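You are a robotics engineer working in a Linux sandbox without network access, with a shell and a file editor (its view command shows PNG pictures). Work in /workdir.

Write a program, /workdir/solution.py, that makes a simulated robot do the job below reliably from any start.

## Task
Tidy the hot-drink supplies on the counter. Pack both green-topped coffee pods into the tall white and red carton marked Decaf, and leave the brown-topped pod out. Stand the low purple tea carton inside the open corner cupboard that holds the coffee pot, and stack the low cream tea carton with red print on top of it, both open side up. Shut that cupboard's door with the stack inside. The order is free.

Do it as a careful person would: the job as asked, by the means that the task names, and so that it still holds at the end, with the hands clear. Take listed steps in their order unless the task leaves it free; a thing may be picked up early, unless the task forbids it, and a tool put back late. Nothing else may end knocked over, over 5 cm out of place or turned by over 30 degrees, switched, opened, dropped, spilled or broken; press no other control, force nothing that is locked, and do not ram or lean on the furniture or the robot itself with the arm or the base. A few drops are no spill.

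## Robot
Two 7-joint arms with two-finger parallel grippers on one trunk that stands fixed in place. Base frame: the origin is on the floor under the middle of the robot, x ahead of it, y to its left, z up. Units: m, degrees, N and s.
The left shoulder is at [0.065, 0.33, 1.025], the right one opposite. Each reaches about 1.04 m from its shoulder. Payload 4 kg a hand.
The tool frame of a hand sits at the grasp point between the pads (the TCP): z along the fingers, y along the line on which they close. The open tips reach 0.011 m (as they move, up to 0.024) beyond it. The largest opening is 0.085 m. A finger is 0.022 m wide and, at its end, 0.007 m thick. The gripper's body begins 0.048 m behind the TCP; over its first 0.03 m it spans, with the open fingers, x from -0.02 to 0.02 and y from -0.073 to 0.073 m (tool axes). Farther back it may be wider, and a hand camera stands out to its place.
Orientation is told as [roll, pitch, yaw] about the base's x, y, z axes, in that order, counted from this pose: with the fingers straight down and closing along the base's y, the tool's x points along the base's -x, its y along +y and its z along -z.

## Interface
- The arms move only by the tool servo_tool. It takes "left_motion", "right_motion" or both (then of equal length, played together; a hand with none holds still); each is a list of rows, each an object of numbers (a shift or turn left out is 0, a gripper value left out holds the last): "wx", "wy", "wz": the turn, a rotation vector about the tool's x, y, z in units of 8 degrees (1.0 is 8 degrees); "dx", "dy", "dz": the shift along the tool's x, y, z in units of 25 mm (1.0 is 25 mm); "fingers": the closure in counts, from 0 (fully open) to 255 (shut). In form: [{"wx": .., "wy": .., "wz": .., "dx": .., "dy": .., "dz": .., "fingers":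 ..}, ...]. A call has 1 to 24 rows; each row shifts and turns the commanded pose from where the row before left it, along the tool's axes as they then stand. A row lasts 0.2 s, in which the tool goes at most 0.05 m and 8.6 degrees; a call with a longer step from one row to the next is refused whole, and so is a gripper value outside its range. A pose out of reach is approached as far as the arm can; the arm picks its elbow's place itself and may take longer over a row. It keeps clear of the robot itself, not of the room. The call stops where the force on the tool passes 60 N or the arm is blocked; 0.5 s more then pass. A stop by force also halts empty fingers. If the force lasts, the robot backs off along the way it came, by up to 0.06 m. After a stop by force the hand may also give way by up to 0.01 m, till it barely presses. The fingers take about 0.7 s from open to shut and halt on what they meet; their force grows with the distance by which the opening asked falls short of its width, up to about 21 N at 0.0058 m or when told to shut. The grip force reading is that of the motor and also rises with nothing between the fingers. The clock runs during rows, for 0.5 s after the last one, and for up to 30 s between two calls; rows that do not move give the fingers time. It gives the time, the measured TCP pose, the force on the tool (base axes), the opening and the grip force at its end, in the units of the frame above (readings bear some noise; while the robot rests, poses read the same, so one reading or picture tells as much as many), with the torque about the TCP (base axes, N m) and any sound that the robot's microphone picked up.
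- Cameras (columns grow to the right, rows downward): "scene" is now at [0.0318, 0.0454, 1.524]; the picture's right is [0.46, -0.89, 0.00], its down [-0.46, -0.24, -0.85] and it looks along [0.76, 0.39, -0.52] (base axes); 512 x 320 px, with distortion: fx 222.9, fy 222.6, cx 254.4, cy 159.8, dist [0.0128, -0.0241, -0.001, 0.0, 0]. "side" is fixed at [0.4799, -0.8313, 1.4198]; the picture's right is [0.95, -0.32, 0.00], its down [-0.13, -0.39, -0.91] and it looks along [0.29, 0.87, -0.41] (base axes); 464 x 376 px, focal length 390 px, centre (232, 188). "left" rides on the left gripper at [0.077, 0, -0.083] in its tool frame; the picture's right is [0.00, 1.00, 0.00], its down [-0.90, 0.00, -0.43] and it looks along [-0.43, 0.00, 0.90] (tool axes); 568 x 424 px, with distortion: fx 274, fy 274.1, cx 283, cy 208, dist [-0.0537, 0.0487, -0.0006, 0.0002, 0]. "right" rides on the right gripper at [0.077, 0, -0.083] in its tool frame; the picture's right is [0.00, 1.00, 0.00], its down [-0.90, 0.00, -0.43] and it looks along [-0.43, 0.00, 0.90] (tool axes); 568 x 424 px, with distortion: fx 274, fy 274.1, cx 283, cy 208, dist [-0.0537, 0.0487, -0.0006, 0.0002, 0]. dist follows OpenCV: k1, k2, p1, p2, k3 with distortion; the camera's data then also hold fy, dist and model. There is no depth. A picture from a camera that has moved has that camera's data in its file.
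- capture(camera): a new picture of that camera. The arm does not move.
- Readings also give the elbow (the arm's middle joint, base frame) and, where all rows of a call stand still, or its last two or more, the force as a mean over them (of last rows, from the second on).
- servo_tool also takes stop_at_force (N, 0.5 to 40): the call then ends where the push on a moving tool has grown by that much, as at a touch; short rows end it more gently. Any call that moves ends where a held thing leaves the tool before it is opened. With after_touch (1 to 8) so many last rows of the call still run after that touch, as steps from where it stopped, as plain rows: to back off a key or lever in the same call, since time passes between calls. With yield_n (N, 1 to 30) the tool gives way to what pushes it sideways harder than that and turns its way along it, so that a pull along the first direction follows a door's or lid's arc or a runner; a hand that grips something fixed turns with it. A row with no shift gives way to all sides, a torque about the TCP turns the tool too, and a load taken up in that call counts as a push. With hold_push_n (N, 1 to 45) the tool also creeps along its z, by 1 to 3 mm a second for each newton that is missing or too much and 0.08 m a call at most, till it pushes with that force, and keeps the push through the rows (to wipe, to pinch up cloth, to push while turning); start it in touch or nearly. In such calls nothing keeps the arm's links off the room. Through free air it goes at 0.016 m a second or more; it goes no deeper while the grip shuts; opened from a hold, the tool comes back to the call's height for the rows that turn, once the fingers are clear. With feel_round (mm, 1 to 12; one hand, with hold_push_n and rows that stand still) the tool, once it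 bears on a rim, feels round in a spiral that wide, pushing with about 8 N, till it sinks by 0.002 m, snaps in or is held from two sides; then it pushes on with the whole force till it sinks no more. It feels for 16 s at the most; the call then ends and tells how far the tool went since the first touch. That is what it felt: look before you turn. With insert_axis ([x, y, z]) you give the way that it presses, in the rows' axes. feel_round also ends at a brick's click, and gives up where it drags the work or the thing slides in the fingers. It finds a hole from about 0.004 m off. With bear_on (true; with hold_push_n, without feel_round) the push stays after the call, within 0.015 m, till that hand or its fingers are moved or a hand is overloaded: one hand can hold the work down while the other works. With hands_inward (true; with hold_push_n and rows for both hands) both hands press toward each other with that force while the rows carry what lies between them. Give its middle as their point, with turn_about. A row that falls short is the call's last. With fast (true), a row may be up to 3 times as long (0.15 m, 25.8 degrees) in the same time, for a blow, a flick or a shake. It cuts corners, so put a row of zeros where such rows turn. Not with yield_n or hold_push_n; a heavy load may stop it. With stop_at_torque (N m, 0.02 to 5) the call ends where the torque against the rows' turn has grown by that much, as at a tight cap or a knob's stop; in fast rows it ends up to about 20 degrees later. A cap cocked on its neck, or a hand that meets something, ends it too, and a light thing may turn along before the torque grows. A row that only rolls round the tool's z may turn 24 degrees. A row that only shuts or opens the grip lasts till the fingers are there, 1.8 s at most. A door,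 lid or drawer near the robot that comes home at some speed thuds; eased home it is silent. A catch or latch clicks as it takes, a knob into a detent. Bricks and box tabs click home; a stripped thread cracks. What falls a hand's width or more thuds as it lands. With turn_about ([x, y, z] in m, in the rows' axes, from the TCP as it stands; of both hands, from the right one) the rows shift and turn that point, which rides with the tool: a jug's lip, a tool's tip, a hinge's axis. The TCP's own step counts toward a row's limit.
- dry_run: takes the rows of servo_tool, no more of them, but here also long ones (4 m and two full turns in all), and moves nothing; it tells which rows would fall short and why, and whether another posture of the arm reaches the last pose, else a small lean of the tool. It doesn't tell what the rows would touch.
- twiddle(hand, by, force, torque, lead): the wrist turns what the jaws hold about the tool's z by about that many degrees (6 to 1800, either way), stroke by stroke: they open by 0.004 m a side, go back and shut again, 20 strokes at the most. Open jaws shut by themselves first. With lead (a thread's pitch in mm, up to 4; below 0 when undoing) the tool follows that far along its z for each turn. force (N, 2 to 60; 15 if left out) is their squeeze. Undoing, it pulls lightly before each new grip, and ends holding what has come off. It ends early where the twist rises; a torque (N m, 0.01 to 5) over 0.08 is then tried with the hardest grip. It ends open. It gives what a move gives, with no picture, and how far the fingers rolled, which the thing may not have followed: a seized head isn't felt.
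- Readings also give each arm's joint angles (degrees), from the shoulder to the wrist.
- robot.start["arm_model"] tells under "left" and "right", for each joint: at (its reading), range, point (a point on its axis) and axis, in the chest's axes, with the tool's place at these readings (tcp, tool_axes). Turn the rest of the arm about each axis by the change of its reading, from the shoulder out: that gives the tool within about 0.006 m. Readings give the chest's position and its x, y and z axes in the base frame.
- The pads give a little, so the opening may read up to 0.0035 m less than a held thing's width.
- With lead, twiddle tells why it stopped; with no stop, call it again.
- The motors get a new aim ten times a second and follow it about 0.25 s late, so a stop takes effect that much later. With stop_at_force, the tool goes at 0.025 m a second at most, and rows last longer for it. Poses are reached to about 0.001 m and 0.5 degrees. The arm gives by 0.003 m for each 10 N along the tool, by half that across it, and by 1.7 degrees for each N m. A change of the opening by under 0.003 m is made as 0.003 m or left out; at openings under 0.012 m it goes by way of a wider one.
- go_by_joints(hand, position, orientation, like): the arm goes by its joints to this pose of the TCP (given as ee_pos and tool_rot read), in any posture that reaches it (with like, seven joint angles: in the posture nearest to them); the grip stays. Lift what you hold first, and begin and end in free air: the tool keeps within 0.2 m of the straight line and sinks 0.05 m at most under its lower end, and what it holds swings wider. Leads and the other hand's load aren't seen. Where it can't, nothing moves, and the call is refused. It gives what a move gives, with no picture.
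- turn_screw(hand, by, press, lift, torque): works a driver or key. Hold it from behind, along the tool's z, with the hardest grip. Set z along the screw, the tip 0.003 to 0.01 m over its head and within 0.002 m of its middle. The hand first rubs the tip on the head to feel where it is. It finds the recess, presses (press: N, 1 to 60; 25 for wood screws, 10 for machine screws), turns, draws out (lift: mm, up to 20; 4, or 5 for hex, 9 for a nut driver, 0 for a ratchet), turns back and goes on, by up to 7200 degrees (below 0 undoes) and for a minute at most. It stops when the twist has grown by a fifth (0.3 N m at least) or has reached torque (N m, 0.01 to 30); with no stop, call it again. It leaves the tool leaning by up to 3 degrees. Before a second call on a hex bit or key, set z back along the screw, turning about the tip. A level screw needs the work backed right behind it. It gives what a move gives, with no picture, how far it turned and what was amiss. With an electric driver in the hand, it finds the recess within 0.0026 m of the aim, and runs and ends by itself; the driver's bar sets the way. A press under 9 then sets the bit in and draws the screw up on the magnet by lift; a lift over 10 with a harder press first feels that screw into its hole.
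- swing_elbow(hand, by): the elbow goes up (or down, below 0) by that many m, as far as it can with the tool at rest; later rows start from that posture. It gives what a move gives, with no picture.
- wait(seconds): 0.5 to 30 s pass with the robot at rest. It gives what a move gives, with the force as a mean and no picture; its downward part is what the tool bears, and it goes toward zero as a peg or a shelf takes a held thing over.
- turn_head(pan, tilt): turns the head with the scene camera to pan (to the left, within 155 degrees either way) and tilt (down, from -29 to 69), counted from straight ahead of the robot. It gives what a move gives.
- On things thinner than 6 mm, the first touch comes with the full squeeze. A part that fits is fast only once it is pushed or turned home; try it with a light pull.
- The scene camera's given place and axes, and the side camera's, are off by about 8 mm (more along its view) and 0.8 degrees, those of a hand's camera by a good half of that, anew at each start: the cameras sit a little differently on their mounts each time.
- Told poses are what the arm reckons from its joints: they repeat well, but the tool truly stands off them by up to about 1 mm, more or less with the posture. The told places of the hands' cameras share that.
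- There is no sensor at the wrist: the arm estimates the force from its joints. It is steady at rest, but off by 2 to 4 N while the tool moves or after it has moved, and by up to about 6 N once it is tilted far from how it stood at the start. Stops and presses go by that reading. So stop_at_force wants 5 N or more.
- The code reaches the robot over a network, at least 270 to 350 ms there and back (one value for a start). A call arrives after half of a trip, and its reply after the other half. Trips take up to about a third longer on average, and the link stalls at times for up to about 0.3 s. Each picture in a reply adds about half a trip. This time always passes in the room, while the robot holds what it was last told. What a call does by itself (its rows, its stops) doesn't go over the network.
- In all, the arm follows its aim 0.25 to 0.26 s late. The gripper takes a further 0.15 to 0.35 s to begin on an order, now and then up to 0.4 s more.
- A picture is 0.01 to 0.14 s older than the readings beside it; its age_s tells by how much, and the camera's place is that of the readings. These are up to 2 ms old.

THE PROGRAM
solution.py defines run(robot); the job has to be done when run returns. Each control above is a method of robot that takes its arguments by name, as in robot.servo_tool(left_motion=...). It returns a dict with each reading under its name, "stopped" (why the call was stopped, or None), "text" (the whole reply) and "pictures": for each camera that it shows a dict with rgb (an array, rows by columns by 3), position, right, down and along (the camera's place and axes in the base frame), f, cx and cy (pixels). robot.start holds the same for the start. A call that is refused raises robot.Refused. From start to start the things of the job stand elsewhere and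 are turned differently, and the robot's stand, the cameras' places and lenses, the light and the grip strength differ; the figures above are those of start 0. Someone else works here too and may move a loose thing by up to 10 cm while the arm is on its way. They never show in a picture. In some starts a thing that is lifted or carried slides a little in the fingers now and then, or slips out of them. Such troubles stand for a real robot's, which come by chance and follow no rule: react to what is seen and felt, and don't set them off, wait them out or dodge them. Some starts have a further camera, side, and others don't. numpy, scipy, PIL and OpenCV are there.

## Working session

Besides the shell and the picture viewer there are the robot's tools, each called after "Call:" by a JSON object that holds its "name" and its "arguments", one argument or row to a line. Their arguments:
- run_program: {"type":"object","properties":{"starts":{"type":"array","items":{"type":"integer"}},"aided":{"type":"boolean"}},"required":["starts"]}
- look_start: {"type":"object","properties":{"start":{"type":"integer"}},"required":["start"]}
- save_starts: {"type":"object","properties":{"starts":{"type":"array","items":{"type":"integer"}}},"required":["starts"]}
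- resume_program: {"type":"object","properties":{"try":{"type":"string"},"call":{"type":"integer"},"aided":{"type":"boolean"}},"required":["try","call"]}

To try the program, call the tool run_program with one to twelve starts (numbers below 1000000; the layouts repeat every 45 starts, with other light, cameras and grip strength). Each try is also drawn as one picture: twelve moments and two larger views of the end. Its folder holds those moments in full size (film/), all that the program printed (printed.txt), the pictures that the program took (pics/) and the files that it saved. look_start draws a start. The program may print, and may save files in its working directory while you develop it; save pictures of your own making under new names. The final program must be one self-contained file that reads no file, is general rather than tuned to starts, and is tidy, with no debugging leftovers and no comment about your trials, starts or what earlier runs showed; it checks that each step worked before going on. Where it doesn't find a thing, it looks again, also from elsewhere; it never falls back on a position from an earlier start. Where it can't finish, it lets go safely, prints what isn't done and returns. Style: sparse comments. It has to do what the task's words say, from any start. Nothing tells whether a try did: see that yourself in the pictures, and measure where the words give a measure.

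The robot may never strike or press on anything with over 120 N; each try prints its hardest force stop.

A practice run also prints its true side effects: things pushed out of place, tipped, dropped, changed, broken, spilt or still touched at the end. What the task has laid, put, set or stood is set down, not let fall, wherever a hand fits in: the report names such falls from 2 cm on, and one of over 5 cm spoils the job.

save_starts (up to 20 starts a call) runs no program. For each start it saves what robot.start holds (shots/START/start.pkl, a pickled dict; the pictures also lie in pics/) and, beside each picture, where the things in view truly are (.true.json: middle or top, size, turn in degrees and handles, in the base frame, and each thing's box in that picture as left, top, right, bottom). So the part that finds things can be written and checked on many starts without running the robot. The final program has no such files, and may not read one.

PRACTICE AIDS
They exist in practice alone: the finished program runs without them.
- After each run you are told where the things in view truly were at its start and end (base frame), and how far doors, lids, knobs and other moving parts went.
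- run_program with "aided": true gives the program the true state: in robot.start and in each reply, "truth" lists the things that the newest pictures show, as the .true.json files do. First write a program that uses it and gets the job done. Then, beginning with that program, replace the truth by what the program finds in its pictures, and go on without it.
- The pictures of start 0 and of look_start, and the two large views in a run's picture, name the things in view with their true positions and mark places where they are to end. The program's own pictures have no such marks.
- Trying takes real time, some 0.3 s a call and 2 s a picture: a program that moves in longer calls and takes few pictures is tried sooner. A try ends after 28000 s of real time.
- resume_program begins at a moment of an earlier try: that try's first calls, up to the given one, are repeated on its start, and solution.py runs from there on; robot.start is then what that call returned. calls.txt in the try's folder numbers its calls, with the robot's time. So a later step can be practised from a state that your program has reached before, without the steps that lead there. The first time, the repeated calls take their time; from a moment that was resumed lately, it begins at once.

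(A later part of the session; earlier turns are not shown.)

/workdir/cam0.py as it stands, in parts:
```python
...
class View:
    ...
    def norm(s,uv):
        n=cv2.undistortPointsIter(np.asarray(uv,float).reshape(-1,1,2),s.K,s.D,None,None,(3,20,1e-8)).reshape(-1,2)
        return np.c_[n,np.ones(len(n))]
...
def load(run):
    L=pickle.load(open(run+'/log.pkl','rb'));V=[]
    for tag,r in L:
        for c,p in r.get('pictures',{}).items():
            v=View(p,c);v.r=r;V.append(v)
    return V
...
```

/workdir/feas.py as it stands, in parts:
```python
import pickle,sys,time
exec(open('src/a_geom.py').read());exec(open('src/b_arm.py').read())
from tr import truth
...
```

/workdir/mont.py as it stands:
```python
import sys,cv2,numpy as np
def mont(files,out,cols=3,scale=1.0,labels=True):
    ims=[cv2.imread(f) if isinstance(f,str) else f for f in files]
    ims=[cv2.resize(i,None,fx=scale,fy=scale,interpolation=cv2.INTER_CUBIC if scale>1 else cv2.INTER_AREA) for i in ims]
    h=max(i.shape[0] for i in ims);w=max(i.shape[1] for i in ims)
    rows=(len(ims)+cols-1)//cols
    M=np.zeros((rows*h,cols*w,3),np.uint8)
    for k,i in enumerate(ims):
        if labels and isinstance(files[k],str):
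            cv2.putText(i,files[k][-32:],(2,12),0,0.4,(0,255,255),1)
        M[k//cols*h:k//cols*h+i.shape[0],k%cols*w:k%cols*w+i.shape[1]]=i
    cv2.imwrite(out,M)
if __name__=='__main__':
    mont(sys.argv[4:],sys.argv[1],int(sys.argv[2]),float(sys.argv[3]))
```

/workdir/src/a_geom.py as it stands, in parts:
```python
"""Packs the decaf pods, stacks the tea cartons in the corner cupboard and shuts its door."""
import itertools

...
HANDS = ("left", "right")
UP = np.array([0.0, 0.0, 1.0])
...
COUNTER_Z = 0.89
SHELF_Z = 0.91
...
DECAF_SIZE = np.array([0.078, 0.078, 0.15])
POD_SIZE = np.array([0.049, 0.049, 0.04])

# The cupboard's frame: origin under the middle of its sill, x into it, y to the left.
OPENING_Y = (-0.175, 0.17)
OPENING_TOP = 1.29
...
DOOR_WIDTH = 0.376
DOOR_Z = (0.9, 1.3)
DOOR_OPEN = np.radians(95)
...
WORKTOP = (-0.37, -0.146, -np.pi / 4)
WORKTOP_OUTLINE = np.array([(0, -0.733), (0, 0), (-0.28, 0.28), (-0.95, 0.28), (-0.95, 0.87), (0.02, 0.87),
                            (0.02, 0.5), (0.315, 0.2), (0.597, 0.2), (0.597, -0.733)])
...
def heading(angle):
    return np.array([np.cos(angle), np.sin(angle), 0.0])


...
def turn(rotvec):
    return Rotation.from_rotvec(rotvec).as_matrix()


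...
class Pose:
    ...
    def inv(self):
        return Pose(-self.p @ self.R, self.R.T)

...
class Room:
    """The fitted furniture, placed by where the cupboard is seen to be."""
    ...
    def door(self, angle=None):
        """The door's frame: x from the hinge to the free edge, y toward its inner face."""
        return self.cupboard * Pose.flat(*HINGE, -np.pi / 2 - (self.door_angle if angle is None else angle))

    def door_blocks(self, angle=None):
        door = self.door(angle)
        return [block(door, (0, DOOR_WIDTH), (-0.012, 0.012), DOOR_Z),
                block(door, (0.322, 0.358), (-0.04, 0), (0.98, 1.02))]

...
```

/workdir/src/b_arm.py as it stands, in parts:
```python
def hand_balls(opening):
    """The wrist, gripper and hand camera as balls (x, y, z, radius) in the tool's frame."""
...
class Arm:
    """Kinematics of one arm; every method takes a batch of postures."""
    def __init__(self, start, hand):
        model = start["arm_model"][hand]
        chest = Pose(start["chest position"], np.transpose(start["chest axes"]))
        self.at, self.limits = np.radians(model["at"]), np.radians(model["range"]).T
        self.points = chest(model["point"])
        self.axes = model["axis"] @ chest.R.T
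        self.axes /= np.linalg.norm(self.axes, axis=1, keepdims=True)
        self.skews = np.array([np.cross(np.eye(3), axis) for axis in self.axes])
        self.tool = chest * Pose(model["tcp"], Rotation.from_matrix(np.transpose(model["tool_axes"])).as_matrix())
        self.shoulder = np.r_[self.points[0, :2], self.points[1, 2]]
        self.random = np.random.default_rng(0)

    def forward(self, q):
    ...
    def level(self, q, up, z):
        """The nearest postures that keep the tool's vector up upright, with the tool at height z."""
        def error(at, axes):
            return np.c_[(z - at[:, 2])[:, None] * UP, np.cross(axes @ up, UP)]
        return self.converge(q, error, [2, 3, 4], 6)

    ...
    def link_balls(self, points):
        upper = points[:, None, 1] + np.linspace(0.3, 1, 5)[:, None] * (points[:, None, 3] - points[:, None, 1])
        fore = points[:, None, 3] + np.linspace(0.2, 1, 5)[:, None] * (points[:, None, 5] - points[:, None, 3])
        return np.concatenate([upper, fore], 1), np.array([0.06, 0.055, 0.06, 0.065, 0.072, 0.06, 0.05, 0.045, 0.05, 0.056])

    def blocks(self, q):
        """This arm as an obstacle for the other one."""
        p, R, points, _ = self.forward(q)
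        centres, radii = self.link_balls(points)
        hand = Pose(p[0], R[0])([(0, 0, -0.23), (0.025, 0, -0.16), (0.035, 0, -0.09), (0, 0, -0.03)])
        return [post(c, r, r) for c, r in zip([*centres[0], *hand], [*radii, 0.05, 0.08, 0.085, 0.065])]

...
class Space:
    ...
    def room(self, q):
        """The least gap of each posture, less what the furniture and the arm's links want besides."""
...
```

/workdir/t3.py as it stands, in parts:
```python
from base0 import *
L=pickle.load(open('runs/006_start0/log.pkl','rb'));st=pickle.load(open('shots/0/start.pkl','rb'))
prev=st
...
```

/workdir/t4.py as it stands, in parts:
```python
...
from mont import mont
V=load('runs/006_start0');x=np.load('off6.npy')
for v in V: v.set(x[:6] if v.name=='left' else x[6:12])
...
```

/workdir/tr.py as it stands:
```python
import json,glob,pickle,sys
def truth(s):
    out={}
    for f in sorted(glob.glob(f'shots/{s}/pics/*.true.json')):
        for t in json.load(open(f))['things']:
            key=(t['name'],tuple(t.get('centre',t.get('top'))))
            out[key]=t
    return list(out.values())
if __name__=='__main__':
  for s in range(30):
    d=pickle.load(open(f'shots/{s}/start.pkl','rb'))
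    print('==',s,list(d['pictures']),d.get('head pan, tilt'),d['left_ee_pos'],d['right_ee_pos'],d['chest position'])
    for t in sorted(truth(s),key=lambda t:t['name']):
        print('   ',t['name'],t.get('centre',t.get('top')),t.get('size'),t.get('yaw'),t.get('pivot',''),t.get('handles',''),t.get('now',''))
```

Call:
{"name": "run_program", "arguments": {
  "starts": [0],
  "aided": true
}}

```text
start 0: the program ran to its end; ended at 234 s after 75 calls; force stops 0; side effects: none; picture: runs/008_start0/film.png
truly, at the start (base frame, m): decaf coffee pod middle [0.687, -0.118, 0.91], turned 13.0 degrees; coffee pod box middle [0.941, -0.315, 0.965], turned 25.0 degrees; decaf coffee pod middle [0.631, -0.248, 0.91], turned -51.0 degrees; tea box middle [0.838, -0.057, 0.929], turned -175.0 degrees; appliance garage top [0.807, 0.824, 0.91], turned -45.0 degrees; tea box middle [0.653, 0.056, 0.929], turned -121.0 degrees; appliance garage door middle [0.388, 0.685, 1.098], turned to 95.0 degrees (shut 0.0, open 95.0)
truly, at the end (base frame, m): decaf coffee pod middle [0.687, -0.118, 0.91], turned 13.0 degrees; coffee pod box middle [0.941, -0.315, 0.965], turned 25.0 degrees; decaf coffee pod middle [0.631, -0.248, 0.91], turned -51.0 degrees; tea box middle [0.838, -0.057, 0.929], turned -175.0 degrees; appliance garage top [0.807, 0.824, 0.91], turned -45.0 degrees; tea box middle [0.673, 0.09, 0.929], turned -120.0 degrees; appliance garage door middle [0.388, 0.685, 1.098], turned to 95.0 degrees (shut 0.0, open 95.0); utensil cabinet top drawer middle [0.714, -0.038, 0.763], slid to 0.0 (shut 0.0, open 0.39); dark roast coffee pod middle [0.758, -0.372, 0.91], turned -90.0 degrees
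truly, parts that move: appliance garage door turns from 0 (shut) to 95 (open) degrees: 95 at the start, 95 to 95 on the way, 95 at the end; utensil cabinet top drawer slides from 0 (shut) to 390 (open) mm: 0 at the start, 0 to 0 on the way, 0 at the end; utensil cabinet middle drawer slides from 0 (shut) to 390 (open) mm: 0 at the start, 0 to 0 on the way, 0 at the end
0)
  30s (array([0.672, 0.089, 0.948]), np.float64(1.0471975511965976), 0)
  set 89.2 [0.6497, 0.0498, 0.9407] F [-1.6, 1.0, 1.6] op 0.0639 20.3 stopped in row 7 (left hand): the force on the tool changed by as much as was asked; the commanded pose now lies on the row's line, as far along as the tool got
  set (array([0.673, 0.089, 0.929]), np.float64(1.0471975511965976), 0)
  left (array([0.672, 0.09 , 0.929]), np.float64(1.0471975511965976), 0)
(35, 0.035, 0.018) 99.6 [0.6546, 0.0594, 0.9504] F [-2.4, 1.4, 1.8] op 0.0636 20.1 None
  closed (array([0.672, 0.09 , 0.929]), np.float64(1.0471975511965976), 0)
  up (array([0.672, 0.09 , 0.949]), np.float64(1.0471975511965976), 0)
  30s (array([0.672, 0.09 , 0.949]), np.float64(1.0471975511965976), 0)
  set 136.1 [0.6547, 0.0603, 0.9505] F [-1.1, 1.4, 0.9] op 0.0636 20.3 stopped in row 7 (left hand): the force on the tool changed by as much as was asked; the commanded pose now lies on the row's line, as far along as the tool got
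  set (array([0.672, 0.091, 0.929]), np.float64(1.0471975511965976), 0)
  left (array([0.672, 0.091, 0.929]), np.float64(1.0471975511965976), 0)
(45, 0.03, 0.02) 146.5 [0.6516, 0.0568, 0.949] F [-0.8, 1.2, 2.7] op 0.0636 20.7 None
  closed (array([0.672, 0.092, 0.929]), np.float64(1.0471975511965976), 0)
  up (array([0.673, 0.092, 0.947]), np.float64(1.0297442586766545), 1)
  30s (array([0.673, 0.092, 0.947]), np.float64(1.0297442586766545), 1)
  set 182.6 [0.6522, 0.0555, 0.9488] F [-0.7, 1.0, -0.2] op 0.0636 20.5 stopped in row 7 (left hand): the force on the tool changed by as much as was asked; the commanded pose now lies on the row's line, as far along as the tool got
  set (array([0.673, 0.09 , 0.929]), np.float64(1.0297442586766545), 0)
  left (array([0.673, 0.09 , 0.929]), np.float64(1.0297442586766545), 0)
(30, 0.025, 0.035) 193.4 [0.6498, 0.0509, 0.9337] F [-3.9, -0.2, 1.5] op 0.0636 20.4 None
  closed (array([0.673, 0.09 , 0.929]), np.float64(1.0297442586766545), 0)
  up (array([0.674, 0.091, 0.948]), np.float64(1.0297442586766545), 0)
  30s (array([0.674, 0.091, 0.947]), np.float64(1.0297442586766545), 0)
  set 229.7 [0.6503, 0.051, 0.9337] F [-2.7, 1.2, 0.0] op 0.0632 20.2 stopped in row 7 (left hand): the force on the tool changed by as much as was asked; the commanded pose now lies on the row's line, as far along as the tool got
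  set (array([0.673, 0.09 , 0.929]), np.float64(1.0297442586766545), 0)
  left (array([0.673, 0.09 , 0.929]), np.float64(1.0471975511965976), 0)
```

```bash
cd /workdir; head -5 runs/008_start0/printed.txt
```

```text
0.085 a at contact 0.04161706577667264 [0.659 0.067 0.929] 0
0.071 a at contact 0.03036682593287489 [0.672 0.089 0.929] 0
(35, 0.025, 0.028) 52.9 [0.6495, 0.05, 0.9406] F [-3.0, 0.2, 4.1] op 0.0644 20.4 None
  closed (array([0.672, 0.089, 0.929]), np.float64(1.0471975511965976), 0)
  up (array([0.672, 0.089, 0.948]), np.float64(1.0471975511965976), 0)
```

```bash
cd /workdir; cat > src/c1_view.py <<'E'
def blur(image, sigma):
    return cv2.GaussianBlur(image, (0, 0), sigma)


class Grid:
    """A level raster over a frame: rows along its x, columns along its y."""

    def __init__(self, frame, xs, ys, cell):
        self.frame, self.cell, self.low = frame, cell, np.array([xs[0], ys[0]])
        self.shape = (int((xs[1] - xs[0]) / cell), int((ys[1] - ys[0]) / cell))

    def points(self, z, cells=None):
        cells = np.moveaxis(np.indices(self.shape), 0, -1) if cells is None else np.asarray(cells)
        return self.frame(np.concatenate([self.low + cells * self.cell, np.full((*cells.shape[:-1], 1), z)], -1))

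    def fill(self, corners):
        cells = (self.frame.inv()(corners)[:, :2] - self.low) / self.cell
        return cv2.fillPoly(np.zeros(self.shape, np.uint8), [np.int32(np.round(cells[:, ::-1] * 16))], 1, shift=4) > 0


class View:
    """One picture with its camera; mount is the camera's estimated shift and turn on its bracket."""

    def __init__(self, camera, picture, mount, balls):
        self.camera, self.mount = camera, mount
        self.rgb = np.float32(picture["rgb"])
        axes = np.column_stack([picture["right"], picture["down"], picture["along"]])
        self.told = Pose(picture["position"], Rotation.from_matrix(axes).as_matrix())
        self.focal = np.array([picture["f"], picture.get("fy", picture["f"])])
        self.centre = np.array([picture["cx"], picture["cy"]])
        self.dist = np.array(picture.get("dist", np.zeros(5)), float)
        self.clear = self.unhidden(balls)

    @property
    def pose(self):
        return self.told * Pose(self.mount[:3], turn(self.mount[3:]))

    def project(self, points):
        local = self.pose.inv()(points)
        depth = np.maximum(local[..., 2], 1e-3)
        x, y = local[..., 0] / depth, local[..., 1] / depth
        r = np.minimum(x * x + y * y, 2.2)
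        k1, k2, p1, p2, k3 = self.dist
        gain = 1 + r * (k1 + r * (k2 + r * k3))
        bent = np.stack([x * gain + p2 * (r + 2 * x * x) + 2 * p1 * x * y,
                         y * gain + p1 * (r + 2 * y * y) + 2 * p2 * x * y], -1)
        return np.where(local[..., 2:] > 1e-3, np.clip(bent * self.focal + self.centre, -1e4, 1e4), -1e4)

    def sights(self, pixels):
        """Lines of sight in the camera's own axes."""
        K = np.array([[self.focal[0], 0, self.centre[0]], [0, self.focal[1], self.centre[1]], [0, 0, 1]])
        flat = cv2.undistortPointsIter(np.float64(pixels).reshape(-1, 1, 2), K, self.dist, None, None, (3, 20, 1e-8))
        return np.c_[flat[:, 0], np.ones(len(flat))]

    def onto(self, pixels, z):
        pose = self.pose
        rays = self.sights(pixels) @ pose.R.T
        return pose.p + rays * (z - pose.p[2]) / np.minimum(rays[:, 2:], -1e-3)

    def unhidden(self, balls):
        """The pixels that the robot itself does not cover."""
        rows, columns = self.rgb.shape[:2]
        rays = self.sights(np.moveaxis(np.mgrid[2:rows:4, 2:columns:4][::-1], 0, -1))
        rays /= np.linalg.norm(rays, axis=1, keepdims=True)
        centres = self.pose.inv()(balls[:, :3])
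        beyond = (centres ** 2).sum(1) - balls[:, 3] ** 2
        hit = (rays @ centres[beyond > 0].T > np.sqrt(beyond[beyond > 0])).any(1)
        hidden = cv2.resize(np.float32(hit.reshape(len(range(2, rows, 4)), -1)), (columns, rows)) > 0.3
        if self.camera in HANDS:
            grey = blur(self.rgb.mean(2), 1.5)
            dark = cv2.morphologyEx(np.uint8(grey < 0.42 * np.percentile(grey, 75)), cv2.MORPH_OPEN, np.ones((9, 9)))
            near = cv2.dilate(np.uint8(hidden), np.ones((41, 41)))
            hidden |= cv2.dilate(dark & near, np.ones((7, 7))) > 0
        clear = np.zeros((rows, columns), np.float32)
        clear[2:-2, 2:-2] = ~hidden[2:-2, 2:-2]
        return clear

    @staticmethod
    def at(image, pixels):
        pixels = np.float32(pixels)
        return cv2.remap(image, pixels.reshape(-1, *pixels.shape[-2:]), None, cv2.INTER_LINEAR).reshape(
            pixels.shape[:-1] + image.shape[2:])

    def sees(self, points):
        return self.at(self.clear, self.project(points)) > 0.5

    def plan(self, grid, z):
        """The picture as it would lie on the level z, and where it shows that level."""
        pixels = self.project(grid.points(z))
        return self.at(self.rgb, pixels), self.at(self.clear, pixels) > 0.9

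    @cached_property
    def edges(self):
        """Fields of doubled edge direction, from sharp to blurred; speckle averages out in them."""
        soft = blur(np.sqrt(self.rgb + 4), 0.8)
        gx, gy = (cv2.Sobel(soft, cv2.CV_32F, *order, scale=1 / 8) for order in ((1, 0), (0, 1)))
        xx, yy, xy = (gx * gx).sum(2), (gy * gy).sum(2), (gx * gy).sum(2)
        scale = self.clear / (cv2.dilate(xx + yy, np.ones((3, 3))) + 0.03)
        field = np.dstack([(xx - yy) * scale, 2 * xy * scale])
        return {sigma: blur(field, sigma) * max(1, 0.8 * sigma) for sigma in (0.6, 1.5, 3, 6)}


def speckle(image, shown, sigma):
    """Strength of spots, as against plain faces and straight edges."""
    grey = blur(np.log(image.mean(2) + 12), 0.7)
    inner = np.float32(cv2.erode(np.uint8(shown), np.ones((5, 5))))
    gx, gy = (cv2.Sobel(grey, cv2.CV_32F, *order, scale=1 / 8) * inner for order in ((1, 0), (0, 1)))
    size = np.hypot(gx, gy) + 0.03
    weight = blur(inner, sigma) + 1e-3
    xx, yy, xy = (blur(a * b / size ** 2, sigma) / weight for a, b in ((gx, gx), (gy, gy), (gx, gy)))
    return np.sqrt(np.maximum(0, xx + yy - np.hypot(xx - yy, 2 * xy))), inner > 0


def guess_cupboard(views):
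    """Matches the worktop's outline to where the pictures show granite."""
    grid = Grid(Pose.flat(0, 0, 0), (-0.5, 1.5), (-1.3, 1.3), 0.004)
    best, looks = np.zeros((2, *grid.shape), np.float32)
    for view in views:
        strength, shown = speckle(*view.plan(grid, COUNTER_Z), 4)
        if shown.sum() > 500:
            best = np.maximum(best, shown * strength / np.percentile(strength[shown], 92))
            looks += shown
    evidence = cv2.resize(np.clip((best - 0.65) * 4, -1, 1) * (looks > 0), None, fx=0.5, fy=0.5, interpolation=cv2.INTER_AREA)
    stencil_grid = Grid(Pose.flat(0, 0, 0), (-1.2, 1.2), (-1.2, 1.2), 0.008)
    padded = cv2.copyMakeBorder(evidence, *[stencil_grid.shape[0] // 2] * 4, cv2.BORDER_CONSTANT)
    outline = np.c_[WORKTOP_OUTLINE, np.zeros(len(WORKTOP_OUTLINE))]
    off = np.array([(0.55, -0.733, 0), *outline[:4], (-0.95, -1.0, 0), (0.55, -1.0, 0)])
    found = []
    for yaw in np.radians(np.arange(-120, 121, 1.5)):
        frame = Pose.flat(0, 0, yaw)
        top = stencil_grid.fill(frame(outline))
        rim = cv2.dilate(np.uint8(top), np.ones((41, 41))) > 0
        front = stencil_grid.fill(frame(off))
        near = cv2.dilate(np.uint8(front), np.ones((31, 31))) > 0
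        stencil = np.float32(top * np.where(near, 1, 0.2) - 1.0 * (front & rim & ~top))
        _, score, _, cell = cv2.minMaxLoc(cv2.matchTemplate(padded, stencil, cv2.TM_CCORR))
        found.append((score, *(grid.low + np.array(cell[::-1]) * 0.008), yaw))
    return Pose.flat(*max(found)[1:]) * Pose.flat(*WORKTOP).inv(), evidence


E
sed -i 's/^import itertools$/import itertools\nfrom functools import cached_property/' src/a_geom.py
python3 - <<'E'
s=open('src/b_arm.py').read()
s=s.replace('''    def blocks(self, q):
        """This arm''','''    def balls(self, q, opening):
        p, R, points, _ = self.forward(q)
        centres, radii = self.link_balls(points)
        hand = hand_balls(opening)
        return np.r_[np.c_[centres[0], radii], np.c_[Pose(p[0], R[0])(hand[:, :3]), hand[:, 3]]]

    def blocks(self, q):
        """This arm''')
open('src/b_arm.py','w').write(s)
E
cat > off.py <<'E'
import pickle,sys,time,glob
for f in sorted(glob.glob('src/[a-c]*.py')): exec(open(f).read())
from tr import truth
from mont import mont
np.set_printoptions(precision=3,suppress=True,linewidth=200)
def world(T):
    g=[t for t in T if t['name']=='appliance garage'][0]
    yaw=np.radians(g['yaw']+90);c=np.array(g['top'])-0.19*heading(yaw)
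    return Room(Pose.flat(c[0],c[1],yaw))
def mkviews(st,r,mounts):
    arms={h:Arm(st,h) for h in HANDS}
    balls=np.vstack([arms[h].balls(np.radians(r[h+'_joint angles']),r[h+'_opening']) for h in HANDS])
    return [View(c,p,mounts.setdefault(c,np.zeros(6)),balls) for c,p in r.get('pictures',{}).items()]
E
cat > t5.py <<'E'
from off import *
ims=[]
for s in range(50):
    st=pickle.load(open(f'shots/{s}/start.pkl','rb'));room=world(truth(s));t0=time.time()
    V=[v for v in mkviews(st,st,{}) if v.camera!='side']
    c,ev=guess_cupboard(V);e=room.worktop.inv()*Room(c).worktop
    print(s,(e.p[:2]*1000).round(),np.degrees(e.yaw).round(1),'%.1f'%(time.time()-t0),end=' | ' if s%4<3 else '\n')
    if s in(0,1,2,5,19,24,27,40): ims.append(cv2.cvtColor(np.uint8(127+127*ev[::-1,::-1]),cv2.COLOR_GRAY2BGR))
    if s==0: hv=[np.uint8(v.rgb[...,::-1]*(0.5+0.5*v.clear[...,None])+[[[0,0,60]]]*(1-v.clear[...,None])) for v in V]
mont(ims+[cv2.resize(h,(325,250)) for h in hv],'v/a.png',4,1)
E
python3 t5.py
```

```text
0 [-46.  39.] 4.5 1.3 | 1 [-12. -13.] 1.5 1.2 | 2 [-6. -8.] 0.0 1.3 | 3 [-20.  -5.] 1.5 1.2
4 [572. 128.] -118.5 1.2 | 5 [-14.  -8.] 0.0 1.1 | 6 [-12.  -1.] 0.0 1.1 | 7 [612. 115.] -120.0 1.2
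8 [-20.   3.] 1.5 1.1 | 9 [-20.   1.] 1.5 1.1 | 10 [-28. -18.] 1.5 1.1 | 11 [ -4. -24.] -1.5 1.1
12 [-4. -7.] 0.0 1.1 | 13 [-20.  -7.] 0.0 1.1 | 14 [-4.  8.] -3.0 1.1 | 15 [ -4. -15.] 0.0 1.2
16 [ -4. -15.] 0.0 1.2 | 17 [588. 174.] -114.0 1.2 | 18 [596. 121.] -120.0 1.2 | 19 [-22.   7.] 1.5 1.2
20 [-22.   9.] 3.0 1.1 | 21 [-14.   7.] 1.5 1.1 | 22 [572. 143.] -118.5 1.1 | 23 [-164. -119.] 25.5 1.1
24 [-112.  663.] 165.0 1.1 | 25 [-6. -9.] -1.5 1.1 | 26 [604. 123.] -120.0 1.1 | 27 [-135.  651.] 165.0 1.1
28 [-36.  -8.] 4.5 1.1 | 29 [-4. -7.] 1.5 1.1 | 30 [596. 105.] -120.0 1.1 | 31 [586. 129.] -118.5 1.1
32 [604. 113.] -120.0 1.1 | 33 [588. 137.] -118.5 1.1 | 34 [-20.   6.] 1.5 1.1 | 35 [-20. -21.] 3.0 1.1
36 [-30.   8.] 3.0 1.1 | 37 [-22.  -5.] 1.5 1.1 | 38 [-28.  -5.] 1.5 1.1 | 39 [-28.  15.] 0.0 1.1
40 [-38.  -9.] 0.0 1.1 | 41 [-22.   7.] 1.5 1.1 | 42 [-12.   9.] 1.5 1.1 | 43 [-12.  -7.] 0.0 1.1
44 [-20.   1.] 1.5 1.1 | 45 [-22. -17.] -1.5 1.1 | 46 [ -4. -14.] 1.5 1.0 | 47 [-14.  -7.] 0.0 1.1
48 [ 12. -29.] -3.0 1.1 | 49 [-20.   1.] 1.5 1.1 | 
```

View /workdir/v/a.png

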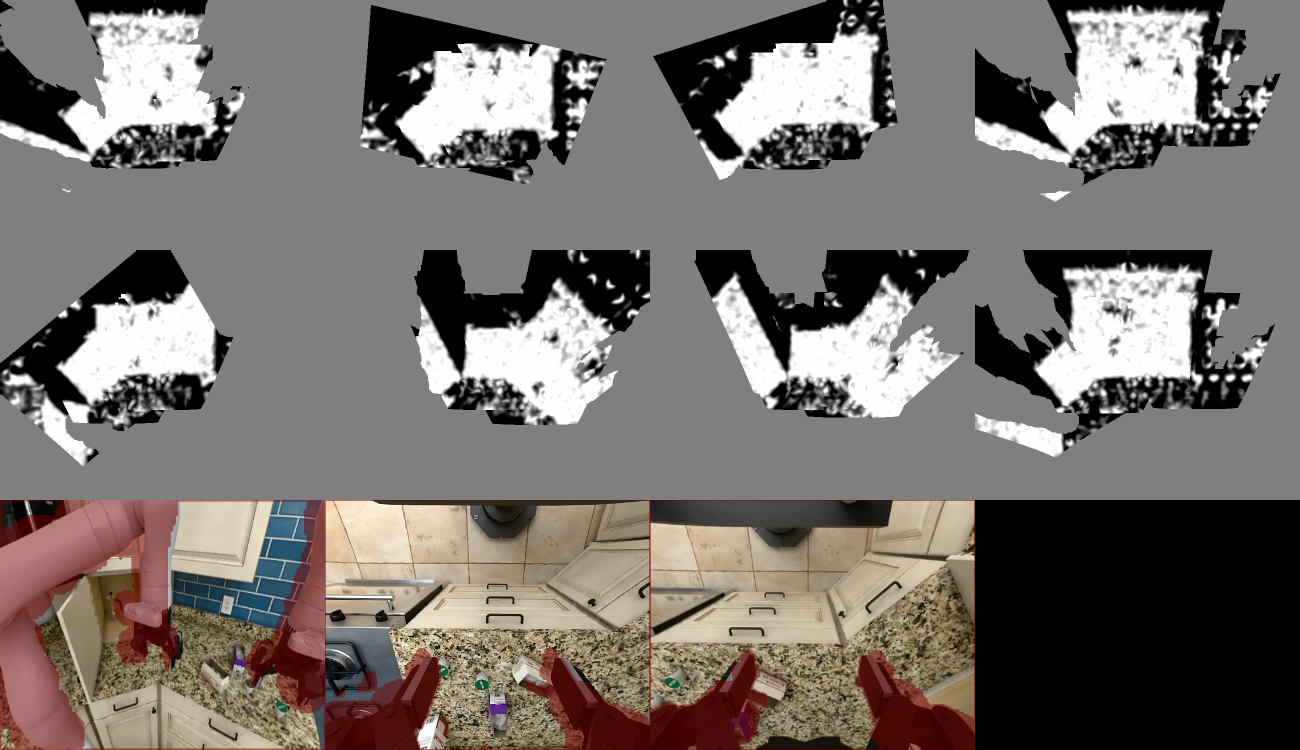

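```bash
cd /workdir; cat > t6.py <<'E'
from off import *
st=pickle.load(open('shots/0/start.pkl','rb'));x=np.load('off6.npy');M={'left':x[:6],'right':x[6:12]}
V=[v for t,r in pickle.load(open('runs/006_start0/log.pkl','rb')) if r.get('pictures') for v in mkviews(st,r,M)]
room=Room(Pose.flat(0.807-0.19*.5**.5,0.8245-0.19*.5**.5,np.pi/4));c,w,d=room.cupboard,room.worktop,room.door()
segs={'front':(w,(0,-0.7,0.89),(0,-0.02,0.89)),'diag':(c,(-0.37,-0.13,0.89),(-0.37,0.2,0.89)),'rend':(w,(0.02,-0.733,0.89),(0.58,-0.733,0.89)),
'splash':(w,(0.615,-0.7,0.985),(0.615,0.18,0.985)),'sidebot':(w,(0.33,0.2,0.89),(0.58,0.2,0.89)),'sillbot':(c,(0,-0.2,0.89),(0,0.17,0.89)),'silltop':(c,(0,-0.17,0.91),(0,0.16,0.91)),
'opL':(c,(0,0.17,0.92),(0,0.17,1.28)),'opR':(c,(0,-0.175,0.92),(0,-0.175,1.28)),'opT':(c,(0,-0.17,1.29),(0,0.16,1.29)),'gapR':(c,(0,-0.195,0.92),(0,-0.195,1.28)),
'cab':(w,(0.298,-0.34,1.314),(0.298,0.17,1.314)),'sideback':(w,(0.6,0.2,1.0),(0.6,0.2,1.29)),'doorbot':(d,(0.02,0.01,0.9),(0.37,0.01,0.9)),'doortop':(d,(0.02,0.01,1.3),(0.37,0.01,1.3)),'doorfree':(d,(0.376,0.01,0.91),(0.376,0.01,1.29))}
ims=[]
for n,(f,a,b) in segs.items():
    a,b=np.array(a,float),np.array(b,float);ax=[k for k in range(3) if a[k]==b[k]]
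    o=np.zeros((41,41,3));g=np.linspace(-.02,.02,41);o[...,ax[0]]=g[:,None];o[...,ax[1]]=g
    P=f(o[:,:,None]+np.linspace(a,b,30));T=f.R@(b-a);tot=0;cnt=0
    for v in V:
        uv=v.project(P);t=v.project(P[20,20]+T*0.01)-uv[20,20];an=np.arctan2(t[:,1],t[:,0])
        vis=v.sees(P[20,20])
        if vis.sum()<8: continue
        F=v.at(v.edges[0.6],uv);tot=tot+(-(F[...,0]*np.cos(2*an)+F[...,1]*np.sin(2*an))*vis).sum(-1);cnt+=vis.sum()
    if not cnt: continue
    tot=tot/cnt;k=np.unravel_index(tot.argmax(),tot.shape)
    print(n,a+o[k],'%.2f'%tot.max(),cnt)
    im=cv2.resize(np.uint8(np.clip(tot,0,0.7)*360),(164,164),interpolation=0);cv2.putText(im,n+str(ax),(2,12),0,0.4,255);ims.append(cv2.cvtColor(im,cv2.COLOR_GRAY2BGR))
mont(ims,'v/a.png',8,1)
E
python3 t6.py
```

```text
Traceback (most recent call last):
  File "/workdir/t6.py", line 3, in <module>
    V=[v for t,r in pickle.load(open('runs/006_start0/log.pkl','rb')) if r.get('pictures') for v in mkviews(st,r,M)]
                                                                                                    ~~~~~~~^^^^^^^^
  File "/workdir/off.py", line 12, in mkviews
    balls=np.vstack([arms[h].balls(np.radians(r[h+'_joint angles']),r[h+'_opening']) for h in HANDS])
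                                              ~^^^^^^^^^^^^^^^^^^^
KeyError: 'left_joint angles'
```

View /workdir/v/a.png

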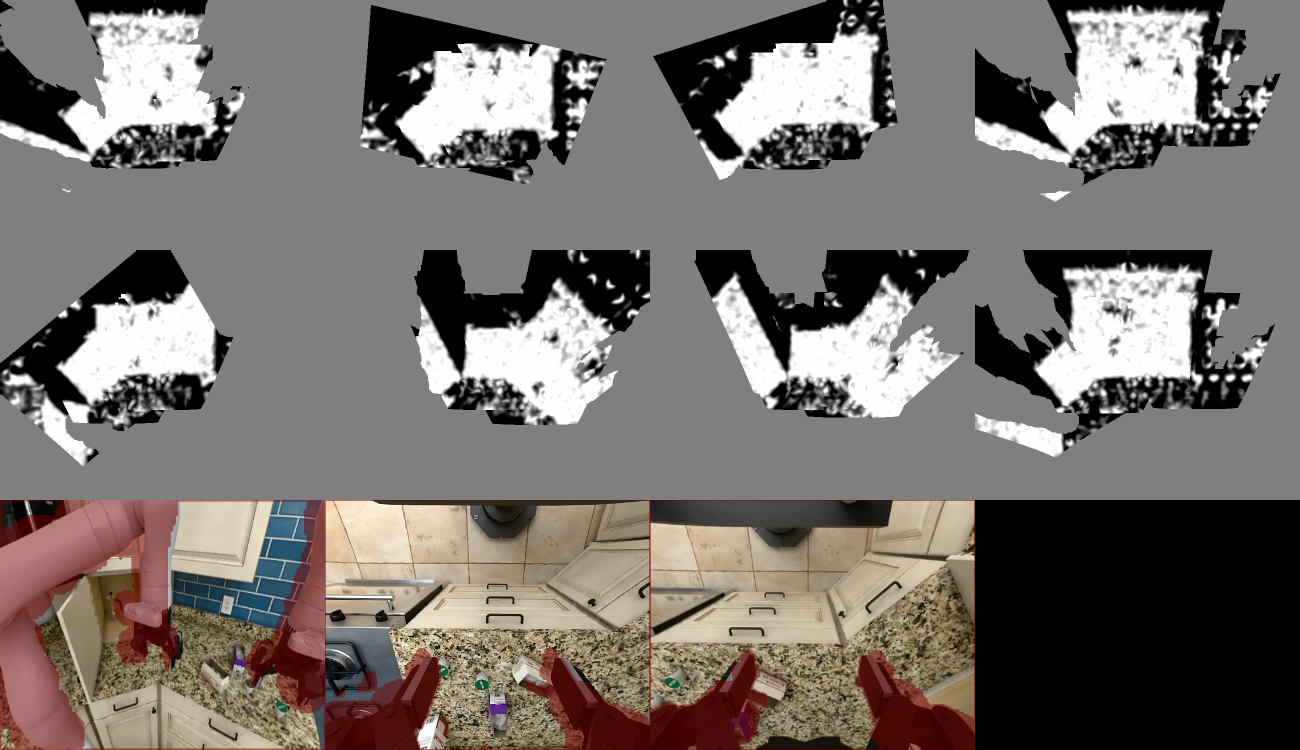

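```bash
cd /workdir; cat >> off.py <<'E'
def runviews(run,st,M):
    r0=dict(st);V=[]
    for t,r in pickle.load(open(run+'/log.pkl','rb')):
        r0.update(r)
        if r.get('pictures'):
            for v in mkviews(st,r0,M): v.r=dict(r0);V.append(v)
    return V
E
sed -i "3s#.*#V=runviews('runs/006_start0',st,M)#" t6.py; rm v/a.png; python3 t6.py
```

```text
front [ 0.001 -0.7    0.889] 0.41 102
diag [-0.363 -0.13   0.87 ] 0.35 91
rend [ 0.02  -0.742  0.886] 0.40 121
splash [ 0.624 -0.7    0.993] 0.55 169
sidebot [0.33  0.192 0.896] 0.49 245
sillbot [ 0.009 -0.2    0.91 ] 0.50 187
silltop [ 0.009 -0.17   0.91 ] 0.59 226
opL [-0.019  0.171  0.92 ] 0.64 179
opR [-0.003 -0.193  0.92 ] 0.71 213
opT [-0.005 -0.17   1.305] 0.73 129
gapR [-0.002 -0.2    0.92 ] 0.71 223
cab [ 0.309 -0.34   1.315] 0.63 73
sideback [0.62 0.19 1.  ] 0.65 169
doorbot [0.02  0.015 0.897] 0.57 137
doortop [0.02  0.017 1.304] 0.49 64
doorfree [0.374 0.018 0.91 ] 0.57 32
```

View /workdir/v/a.png

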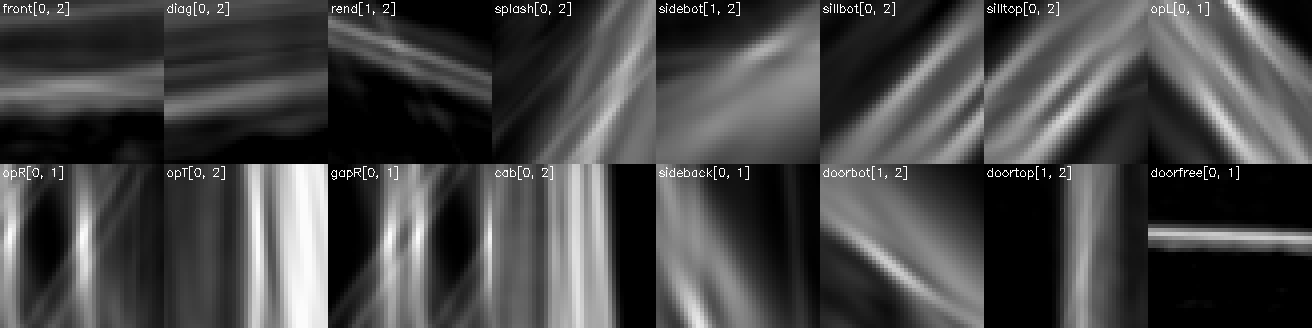

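```bash
cd /workdir; python3 - <<'E'
s=open('src/c1_view.py').read()
s=s.replace("np.ones((3, 3))) + 0.03)","np.ones((5, 5))) + 0.12)")
s=s[:s.index('def guess_cupboard')]
s=s.replace('''    @cached_property
    def edges(self):''','''    @cached_property
    def colours(self):
        """Masks of the colours that tell the things apart, after taking out the camera's cast."""
        soft = blur(self.rgb, 0.7)
        r, g, b = np.moveaxis(soft, 2, 0)
        stone = (self.clear > 0) & (r > b) & (r < 1.35 * g) & (r < 1.9 * b) & (g > 60) & (r < 245)
        gain = np.median(soft[stone] / g[stone][:, None], 0) if stone.sum() > 3000 else GRANITE_TINT
        r, g, b = np.moveaxis(soft * np.clip(GRANITE_TINT / gain, 0.85, 1.2), 2, 0) + 4
        masks = dict(green=(g > 1.2 * r + 2) & (g > 1.04 * b) & (g < 3.2 * b) & (g > 30),
                     brown=(r > 1.55 * g) & (g > 1.2 * b) & (r < 3.2 * g) & (r > 55),
                     purple=(b > 1.3 * g) & (r > 1.1 * g) & (b > 0.95 * r))
        return {name: np.float32(mask) * self.clear for name, mask in masks.items()}

    @cached_property
    def edges(self):''')
open('src/c1_view.py','w').write(s)
s=open('src/a_geom.py').read()
s=s.replace("POD_SIZE = np.array([0.049, 0.049, 0.04])","POD_SIZE = np.array([0.049, 0.049, 0.04])\nLID_RADIUS = 0.0232\nGRANITE_TINT = np.array([1.1, 1.0, 0.78])")
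s=s.replace("(0, DOOR_WIDTH), (-0.012, 0.012), DOOR_Z","(0, DOOR_WIDTH), DOOR_FACES, DOOR_Z").replace("DOOR_Z = (0.9, 1.3)","DOOR_FACES = (-0.003, 0.017)\nDOOR_Z = (0.897, 1.304)")
open('src/a_geom.py','w').write(s)
E
cat > src/c2_fit.py <<'E'
class Wire:
    """Straight edges as rows of points. An edge given with its two faces' normals shows only when they let it."""

    def __init__(self, edges, spacing):
        rows = []
        for a, b, *faces in edges:
            a, b = np.array(a, float), np.array(b, float)
            n = max(1, round(np.linalg.norm(b - a) / spacing))
            first, second, crease = faces or (UP, -UP, True)
            rows += [np.r_[a + (b - a) * (k + 0.5) / n, (b - a) / n, first, second, crease] for k in range(n)]
        self.points, self.steps, self.first, self.second, crease = np.split(np.array(rows), [3, 6, 9, 12], 1)
        self.crease = crease[:, 0] > 0

    def facing(self, eye):
        first, second = (((eye - self.points) * normal).sum(1) > 0 for normal in (self.first, self.second))
        return np.where(self.crease, first | second, first != second)

    def match(self, views, pose, moves, sigma):
        """How well the edges lie on the pictures' edges after each move, and how much of them is in sight."""
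        R, p = pose.R @ turn(moves[:, 3:]), pose(moves[:, :3])
        total, length, share = np.zeros(len(moves)), 0.0, 0.0
        for view in views:
            facing = self.facing(pose.inv()(view.pose.p))
            shown = facing & view.sees(pose(self.points))
            if shown.sum() < 4:
                continue
            points = self.points[shown]
            along = view.project(pose(points + self.steps[shown])) - view.project(pose(points))
            angle, weight = 2 * np.arctan2(along[:, 1], along[:, 0]), np.minimum(np.hypot(*along.T), 8)
            field = view.at(view.edges[sigma], view.project(p[:, None] + points @ R.transpose(0, 2, 1)))
            total -= field[..., 0] @ (weight * np.cos(angle)) + field[..., 1] @ (weight * np.sin(angle))
            length += weight.sum()
            share += shown.sum() / facing.sum()
        return total / (length + 40), share

    def score(self, views, pose):
        return self.match(views, pose, np.zeros((1, 6)), 0.6)[0][0]

    def fit(self, views, pose, freedom, sigmas=(3, 1.5, 0.6), count=120):
        """Searches round the pose along the rows of freedom (shift and turn, in its own axes)."""
        random, freedom = np.random.default_rng(0), np.array(freedom, float)
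        spread = np.eye(len(freedom))
        for sigma in np.repeat(sigmas, 3):
            tries = random.normal(size=(count, len(freedom))) @ spread.T
            tries[0] = 0
            best = tries[np.argsort(-self.match(views, pose, tries @ freedom, sigma)[0])[:max(6, count // 12)]]
            centre = np.average(best, 0, 0.7 ** np.arange(len(best)))
            spread = np.linalg.cholesky((best - centre).T @ (best - centre) / len(best) + 0.2 * spread @ spread.T)
            move = centre @ freedom
            pose = pose * Pose(move[:3], turn(move[3:]))
        return pose, self.score(views, pose)


def sliding(pose, shift, angle):
    """The freedom of a thing that stays on its support."""
    rows = np.diag([shift, shift, 0, 0, 0, angle])[[0, 1, 5]]
    return np.c_[rows[:, :3] @ pose.R, rows[:, 3:] @ pose.R]


def carton_wire(size, rim):
    """An open carton whose walls lean inward above a shoulder."""
    corners = np.array([(1, 1, 0), (-1, 1, 0), (-1, -1, 0), (1, -1, 0)]) / 2
    rings = [corners * size * scale + UP * size[2] * z for scale, z in ((0.985, -0.5), (0.975, 0.17), ((*rim, 1), 0.5))]
    normals = [np.cross(np.roll(low, -1, 0) - low, high - low) for low, high in zip(rings, rings[1:])]
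    edges = []
    for k in range(4):
        after = (k + 1) % 4
        edges += [(rings[0][k], rings[0][after], -UP, normals[0][k], True),
                  (rings[1][k], rings[1][after], normals[0][k], normals[1][k], False),
                  (rings[2][k], rings[2][after], normals[1][k], UP, True)]
        edges += [(rings[i][k], rings[i + 1][k], normals[i][k], normals[i][k - 1], True) for i in (0, 1)]
    return Wire(edges, 0.007)


def room_wire():
    worktop, door = Pose.flat(*WORKTOP), Room(Pose.flat(0, 0, 0)).door()
    right, left = OPENING_Y
    edges = [((-0.003, y, SHELF_Z), (-0.003, y, OPENING_TOP)) for y in (left, right, right - 0.018, right - 0.025)]
    edges += [((-0.002, right, z), (-0.002, left, z)) for z in (COUNTER_Z, SHELF_Z, OPENING_TOP)]
    outline = np.c_[WORKTOP_OUTLINE, np.full(len(WORKTOP_OUTLINE), COUNTER_Z)]
    edges += [worktop(outline[[i, j]]) for i, j in ((0, 1), (1, 2), (-1, 0), (-3, -2))]
    edges += [worktop([(0.62, y, 0.988) for y in (-0.73, 0.18)]), worktop([(0.305, y, 1.314) for y in (-0.34, 0.17)]),
              door([(x, DOOR_FACES[1], DOOR_Z[0]) for x in (0, DOOR_WIDTH)])]
    return Wire(edges, 0.025)


def guess_cupboard(views):
    """Matches the worktop's outline to where the pictures show granite, then the furniture's edges to theirs."""
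    grid = Grid(Pose.flat(0, 0, 0), (-0.5, 1.5), (-1.3, 1.3), 0.004)
    best, looks = np.zeros((2, *grid.shape), np.float32)
    for view in views:
        strength, shown = speckle(*view.plan(grid, COUNTER_Z), 4)
        if shown.sum() > 500:
            best = np.maximum(best, shown * strength / np.percentile(strength[shown], 92))
            looks += shown
    evidence = np.clip((best - 0.72) * 5, -1, 1) * (looks > 0)
    evidence = cv2.resize(evidence, None, fx=0.5, fy=0.5, interpolation=cv2.INTER_AREA)
    coarse = Grid(grid.frame, (-0.5, 1.5), (-1.3, 1.3), 0.008)
    stencil = Grid(grid.frame, (-1.2, 1.2), (-1.2, 1.2), 0.008)
    padded = cv2.copyMakeBorder(evidence, *[stencil.shape[0] // 2] * 4, cv2.BORDER_CONSTANT)
    outline = np.c_[WORKTOP_OUTLINE, np.zeros(len(WORKTOP_OUTLINE))]
    beside = np.array([(0.55, -0.733, 0), *outline[:4], (-0.95, -1.0, 0), (0.55, -1.0, 0)])
    shelf = np.array([*outline[6:8], (0.6, 0.45, 0), (0.3, 0.8, 0)])
    found = []
    for yaw in np.radians(np.arange(-120, 121, 1.5)):
        frame = Pose.flat(0, 0, yaw)
        top = stencil.fill(frame(outline))
        bare = stencil.fill(frame(beside)) | stencil.fill(frame(shelf))
        near_top, near_bare = (cv2.dilate(np.uint8(mask), np.ones((31, 31))) > 0 for mask in (top, bare))
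        weights = np.float32(top * np.where(near_bare, 1, 0.2) - 1.0 * (bare & near_top & ~top))
        scores = cv2.matchTemplate(padded, weights, cv2.TM_CCORR)[:coarse.shape[0], :coarse.shape[1]]
        places = coarse.points(0)
        stand = -places @ frame.R
        scores[(stand[..., 0] > -0.15) | (stand[..., 1] > 0.1)] = -np.inf
        cell = np.unravel_index(scores.argmax(), scores.shape)
        found.append((scores[cell], *places[cell][:2], yaw))
    return Pose.flat(*max(found)[1:]) * Pose.flat(*WORKTOP).inv()


def fit_cupboard(views, cupboard, reach):
    wire = room_wire()
    fits = [wire.fit(views, cupboard, sliding(cupboard, reach * part, 2 * reach * part), sigmas, 300)
            for part, sigmas in ((1, (6, 3, 1.5, 0.6)), (1, (3, 1.5, 0.6)), (0.4, (1.5, 0.6)))]
    return max(fits, key=lambda fit: fit[1])


class Calibration:
    """Finds how the cameras sit on their mounts, from granite specks that several pictures share."""

    def __init__(self):
        self.mounts, self.seen, self.pairs = {}, [], []

    def mount(self, camera):
        return self.mounts.setdefault(camera, np.zeros(6))

    def add(self, view, room):
        grid = Grid(room.worktop, (-0.3, 0.6), (-0.73, 0.5), 0.0018)
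        image, shown = view.plan(grid, COUNTER_Z)
        shown &= grid.fill(room.worktop(np.c_[WORKTOP_OUTLINE, np.zeros(len(WORKTOP_OUTLINE))]))
        keys, traits = cv2.SIFT_create(1500).detectAndCompute(np.uint8(image.mean(2)), np.uint8(shown))
        if len(keys) < 30:
            return
        spots = grid.points(COUNTER_Z, [key.pt[::-1] for key in keys])
        sights = view.sights(view.project(spots))
        for other, other_spots, other_sights, other_traits in self.seen:
            pairs = np.array([(a.queryIdx, a.trainIdx) for a, b in cv2.BFMatcher().knnMatch(traits, other_traits, k=2)
                              if a.distance < 0.75 * b.distance], int).reshape(-1, 2)
            pairs = pairs[np.linalg.norm(spots[pairs[:, 0]] - other_spots[pairs[:, 1]], axis=1) < 0.04]
            if len(pairs) >= 12:
                pairs = pairs[::len(pairs) // 50 + 1]
                self.pairs.append(((view, sights[pairs[:, 0]]), (other, other_sights[pairs[:, 1]])))
        self.seen.append((view, spots, sights, traits))

    def solve(self):
        def misses(values):
            for mount, part in zip(self.mounts.values(), values.reshape(-1, 6)):
                mount[:] = part
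            poses = {view: view.pose for view, *_ in self.seen}
            out = [values / np.tile(np.repeat([0.006, 0.012], 3), len(self.mounts))]
            for pair in self.pairs:
                rays = [(poses[view].p, sights @ poses[view].R.T) for view, sights in pair]
                first, second = (eye + ray * (COUNTER_Z - eye[2]) / ray[:, 2:] for eye, ray in rays)
                out.append((first - second)[:, :2].ravel() / 0.0012)
            return np.concatenate(out)
        start = np.concatenate(list(self.mounts.values()))
        misses(least_squares(misses, start, loss="soft_l1", x_scale=0.01, max_nfev=25).x)


E
cat > t5.py <<'E'
from off import *
for s in range(50):
    st=pickle.load(open(f'shots/{s}/start.pkl','rb'));room=world(truth(s));t0=time.time()
    V=[v for v in mkviews(st,st,{}) if v.camera!='side']
    c=guess_cupboard(V);e=room.worktop.inv()*Room(c).worktop
    c,sc=fit_cupboard(V,c,0.02);f=room.cupboard.inv()*c
    print(s,(e.p[:2]*1000).round(),np.degrees(e.yaw).round(1),'->',(f.p[:2]*1000).round(),np.degrees(f.yaw).round(1),'%.2f %.1f'%(sc,time.time()-t0),end=' | ' if s%3<2 else '\n')
E
python3 t5.py
```

```text
0 [-54.  47.] 7.5 -> [-11. -14.] -0.6 0.25 1.6 | 1 [ 4. -5.] -3.0 -> [-7. -2.] -0.3 0.21 1.6 | 2 [10. -8.] -1.5 -> [ 8. -6.] -1.4 0.20 1.5
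3 [-4. -5.] 1.5 -> [-7. 15.] 0.3 0.25 1.5 | 4 [-20. -16.] -3.0 -> [-36.  12.] -0.8 0.24 1.6 | 5 [ -6. -16.] 0.0 -> [-12.  -4.] 0.1 0.25 1.6
6 [ 4. -1.] -1.5 -> [-4. -4.] -0.9 0.21 1.6 | 7 [ 4. -5.] -3.0 -> [ 5. 13.] -0.1 0.22 1.5 | 8 [-4. 11.] -3.0 -> [-3. 20.] 0.9 0.20 1.7
9 [-12.   1.] 1.5 -> [-4. 12.] -0.1 0.20 1.6 | 10 [ -4. -10.] -3.0 -> [-6. -2.] -0.9 0.22 1.6 | 11 [  4. -24.] -3.0 -> [-8. -0.] 0.3 0.21 1.6
12 [12. -7.] -1.5 -> [1. 9.] -0.1 0.28 1.6 | 13 [-12.   1.] -1.5 -> [-8.  9.] -1.5 0.22 1.5 | 14 [-4.  8.] -3.0 -> [-2. 12.] 0.1 0.29 1.5
15 [  4. -15.] -1.5 -> [1. 3.] -0.3 0.22 1.5 | 16 [  4. -15.] 0.0 -> [-8. -6.] -0.5 0.20 1.6 | 17 [ -4. -18.] -3.0 -> [ 9. 11.] -0.6 0.28 1.6
18 [ 4. -7.] -3.0 -> [6. 6.] -0.2 0.22 1.6 | 19 [-6. -1.] -1.5 -> [2. 5.] 0.1 0.22 1.5 | 20 [-14.  17.] 1.5 -> [ 5. 26.] 0.2 0.20 1.6
21 [-6.  7.] 1.5 -> [ 4. 13.] -0.1 0.27 1.6 | 22 [-4. -9.] -3.0 -> [-6.  3.] -0.4 0.27 1.6 | 23 [-4.  1.] -3.0 -> [1. 5.] -0.6 0.20 1.5
24 [-39.  46.] 6.0 -> [2. 4.] -0.7 0.29 1.5 | 25 [  2. -17.] -1.5 -> [-16.  -1.] 0.1 0.19 1.5 | 26 [-4. 19.] 1.5 -> [20. 23.] -0.1 0.20 1.5
27 [-56.  63.] 10.5 -> [1. 2.] -0.8 0.28 1.5 | 28 [-20.  -8.] 1.5 -> [-15.   3.] 0.5 0.26 1.5 | 29 [12.  9.] -1.5 -> [9. 4.] -0.1 0.25 1.5
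30 [-12. -15.] 1.5 -> [-13.   1.] 0.6 0.24 1.5 | 31 [-6. -7.] 0.0 -> [-3.  0.] -0.4 0.27 1.6 | 32 [ -4. -15.] 0.0 -> [-9.  3.] -0.2 0.18 1.5
33 [-12.  -7.] 0.0 -> [-11.   1.] 0.1 0.23 1.4 | 34 [-12.   6.] 1.5 -> [-8.  5.] 0.2 0.20 1.5 | 35 [ 4. -5.] -1.5 -> [-8.  6.] 0.1 0.21 1.4
36 [-14.   8.] 1.5 -> [2. 6.] -0.3 0.21 1.4 | 37 [-6.  3.] -1.5 -> [14.  3.] -1.8 0.20 1.4 | 38 [-20.  -5.] 0.0 -> [-3. -4.] -0.5 0.17 1.4
39 [-20.   7.] -1.5 -> [-6.  7.] -0.5 0.19 1.5 | 40 [-30.  -9.] 0.0 -> [-23.   7.] 0.0 0.24 1.5 | 41 [-6. -1.] 1.5 -> [10. 20.] -0.2 0.22 1.5
42 [4. 1.] 1.5 -> [ 3. 23.] 0.4 0.21 1.4 | 43 [ 4. -7.] -1.5 -> [-2. -2.] -0.8 0.22 1.4 | 44 [-12.   1.] 1.5 -> [-10. -11.] -0.6 0.22 1.5
45 [-14. -17.] -1.5 -> [-24.  -1.] -0.5 0.21 1.4 | 46 [ 4. -6.] 0.0 -> [1. 2.] -0.5 0.23 1.4 | 47 [ 2. -7.] -3.0 -> [4. 1.] -0.8 0.24 1.5
48 [ 12. -29.] -3.0 -> [-18. -14.] -0.2 0.19 1.6 | 49 [-12.   1.] 1.5 -> [-11.  13.] 0.8 0.20 1.7 | 
```

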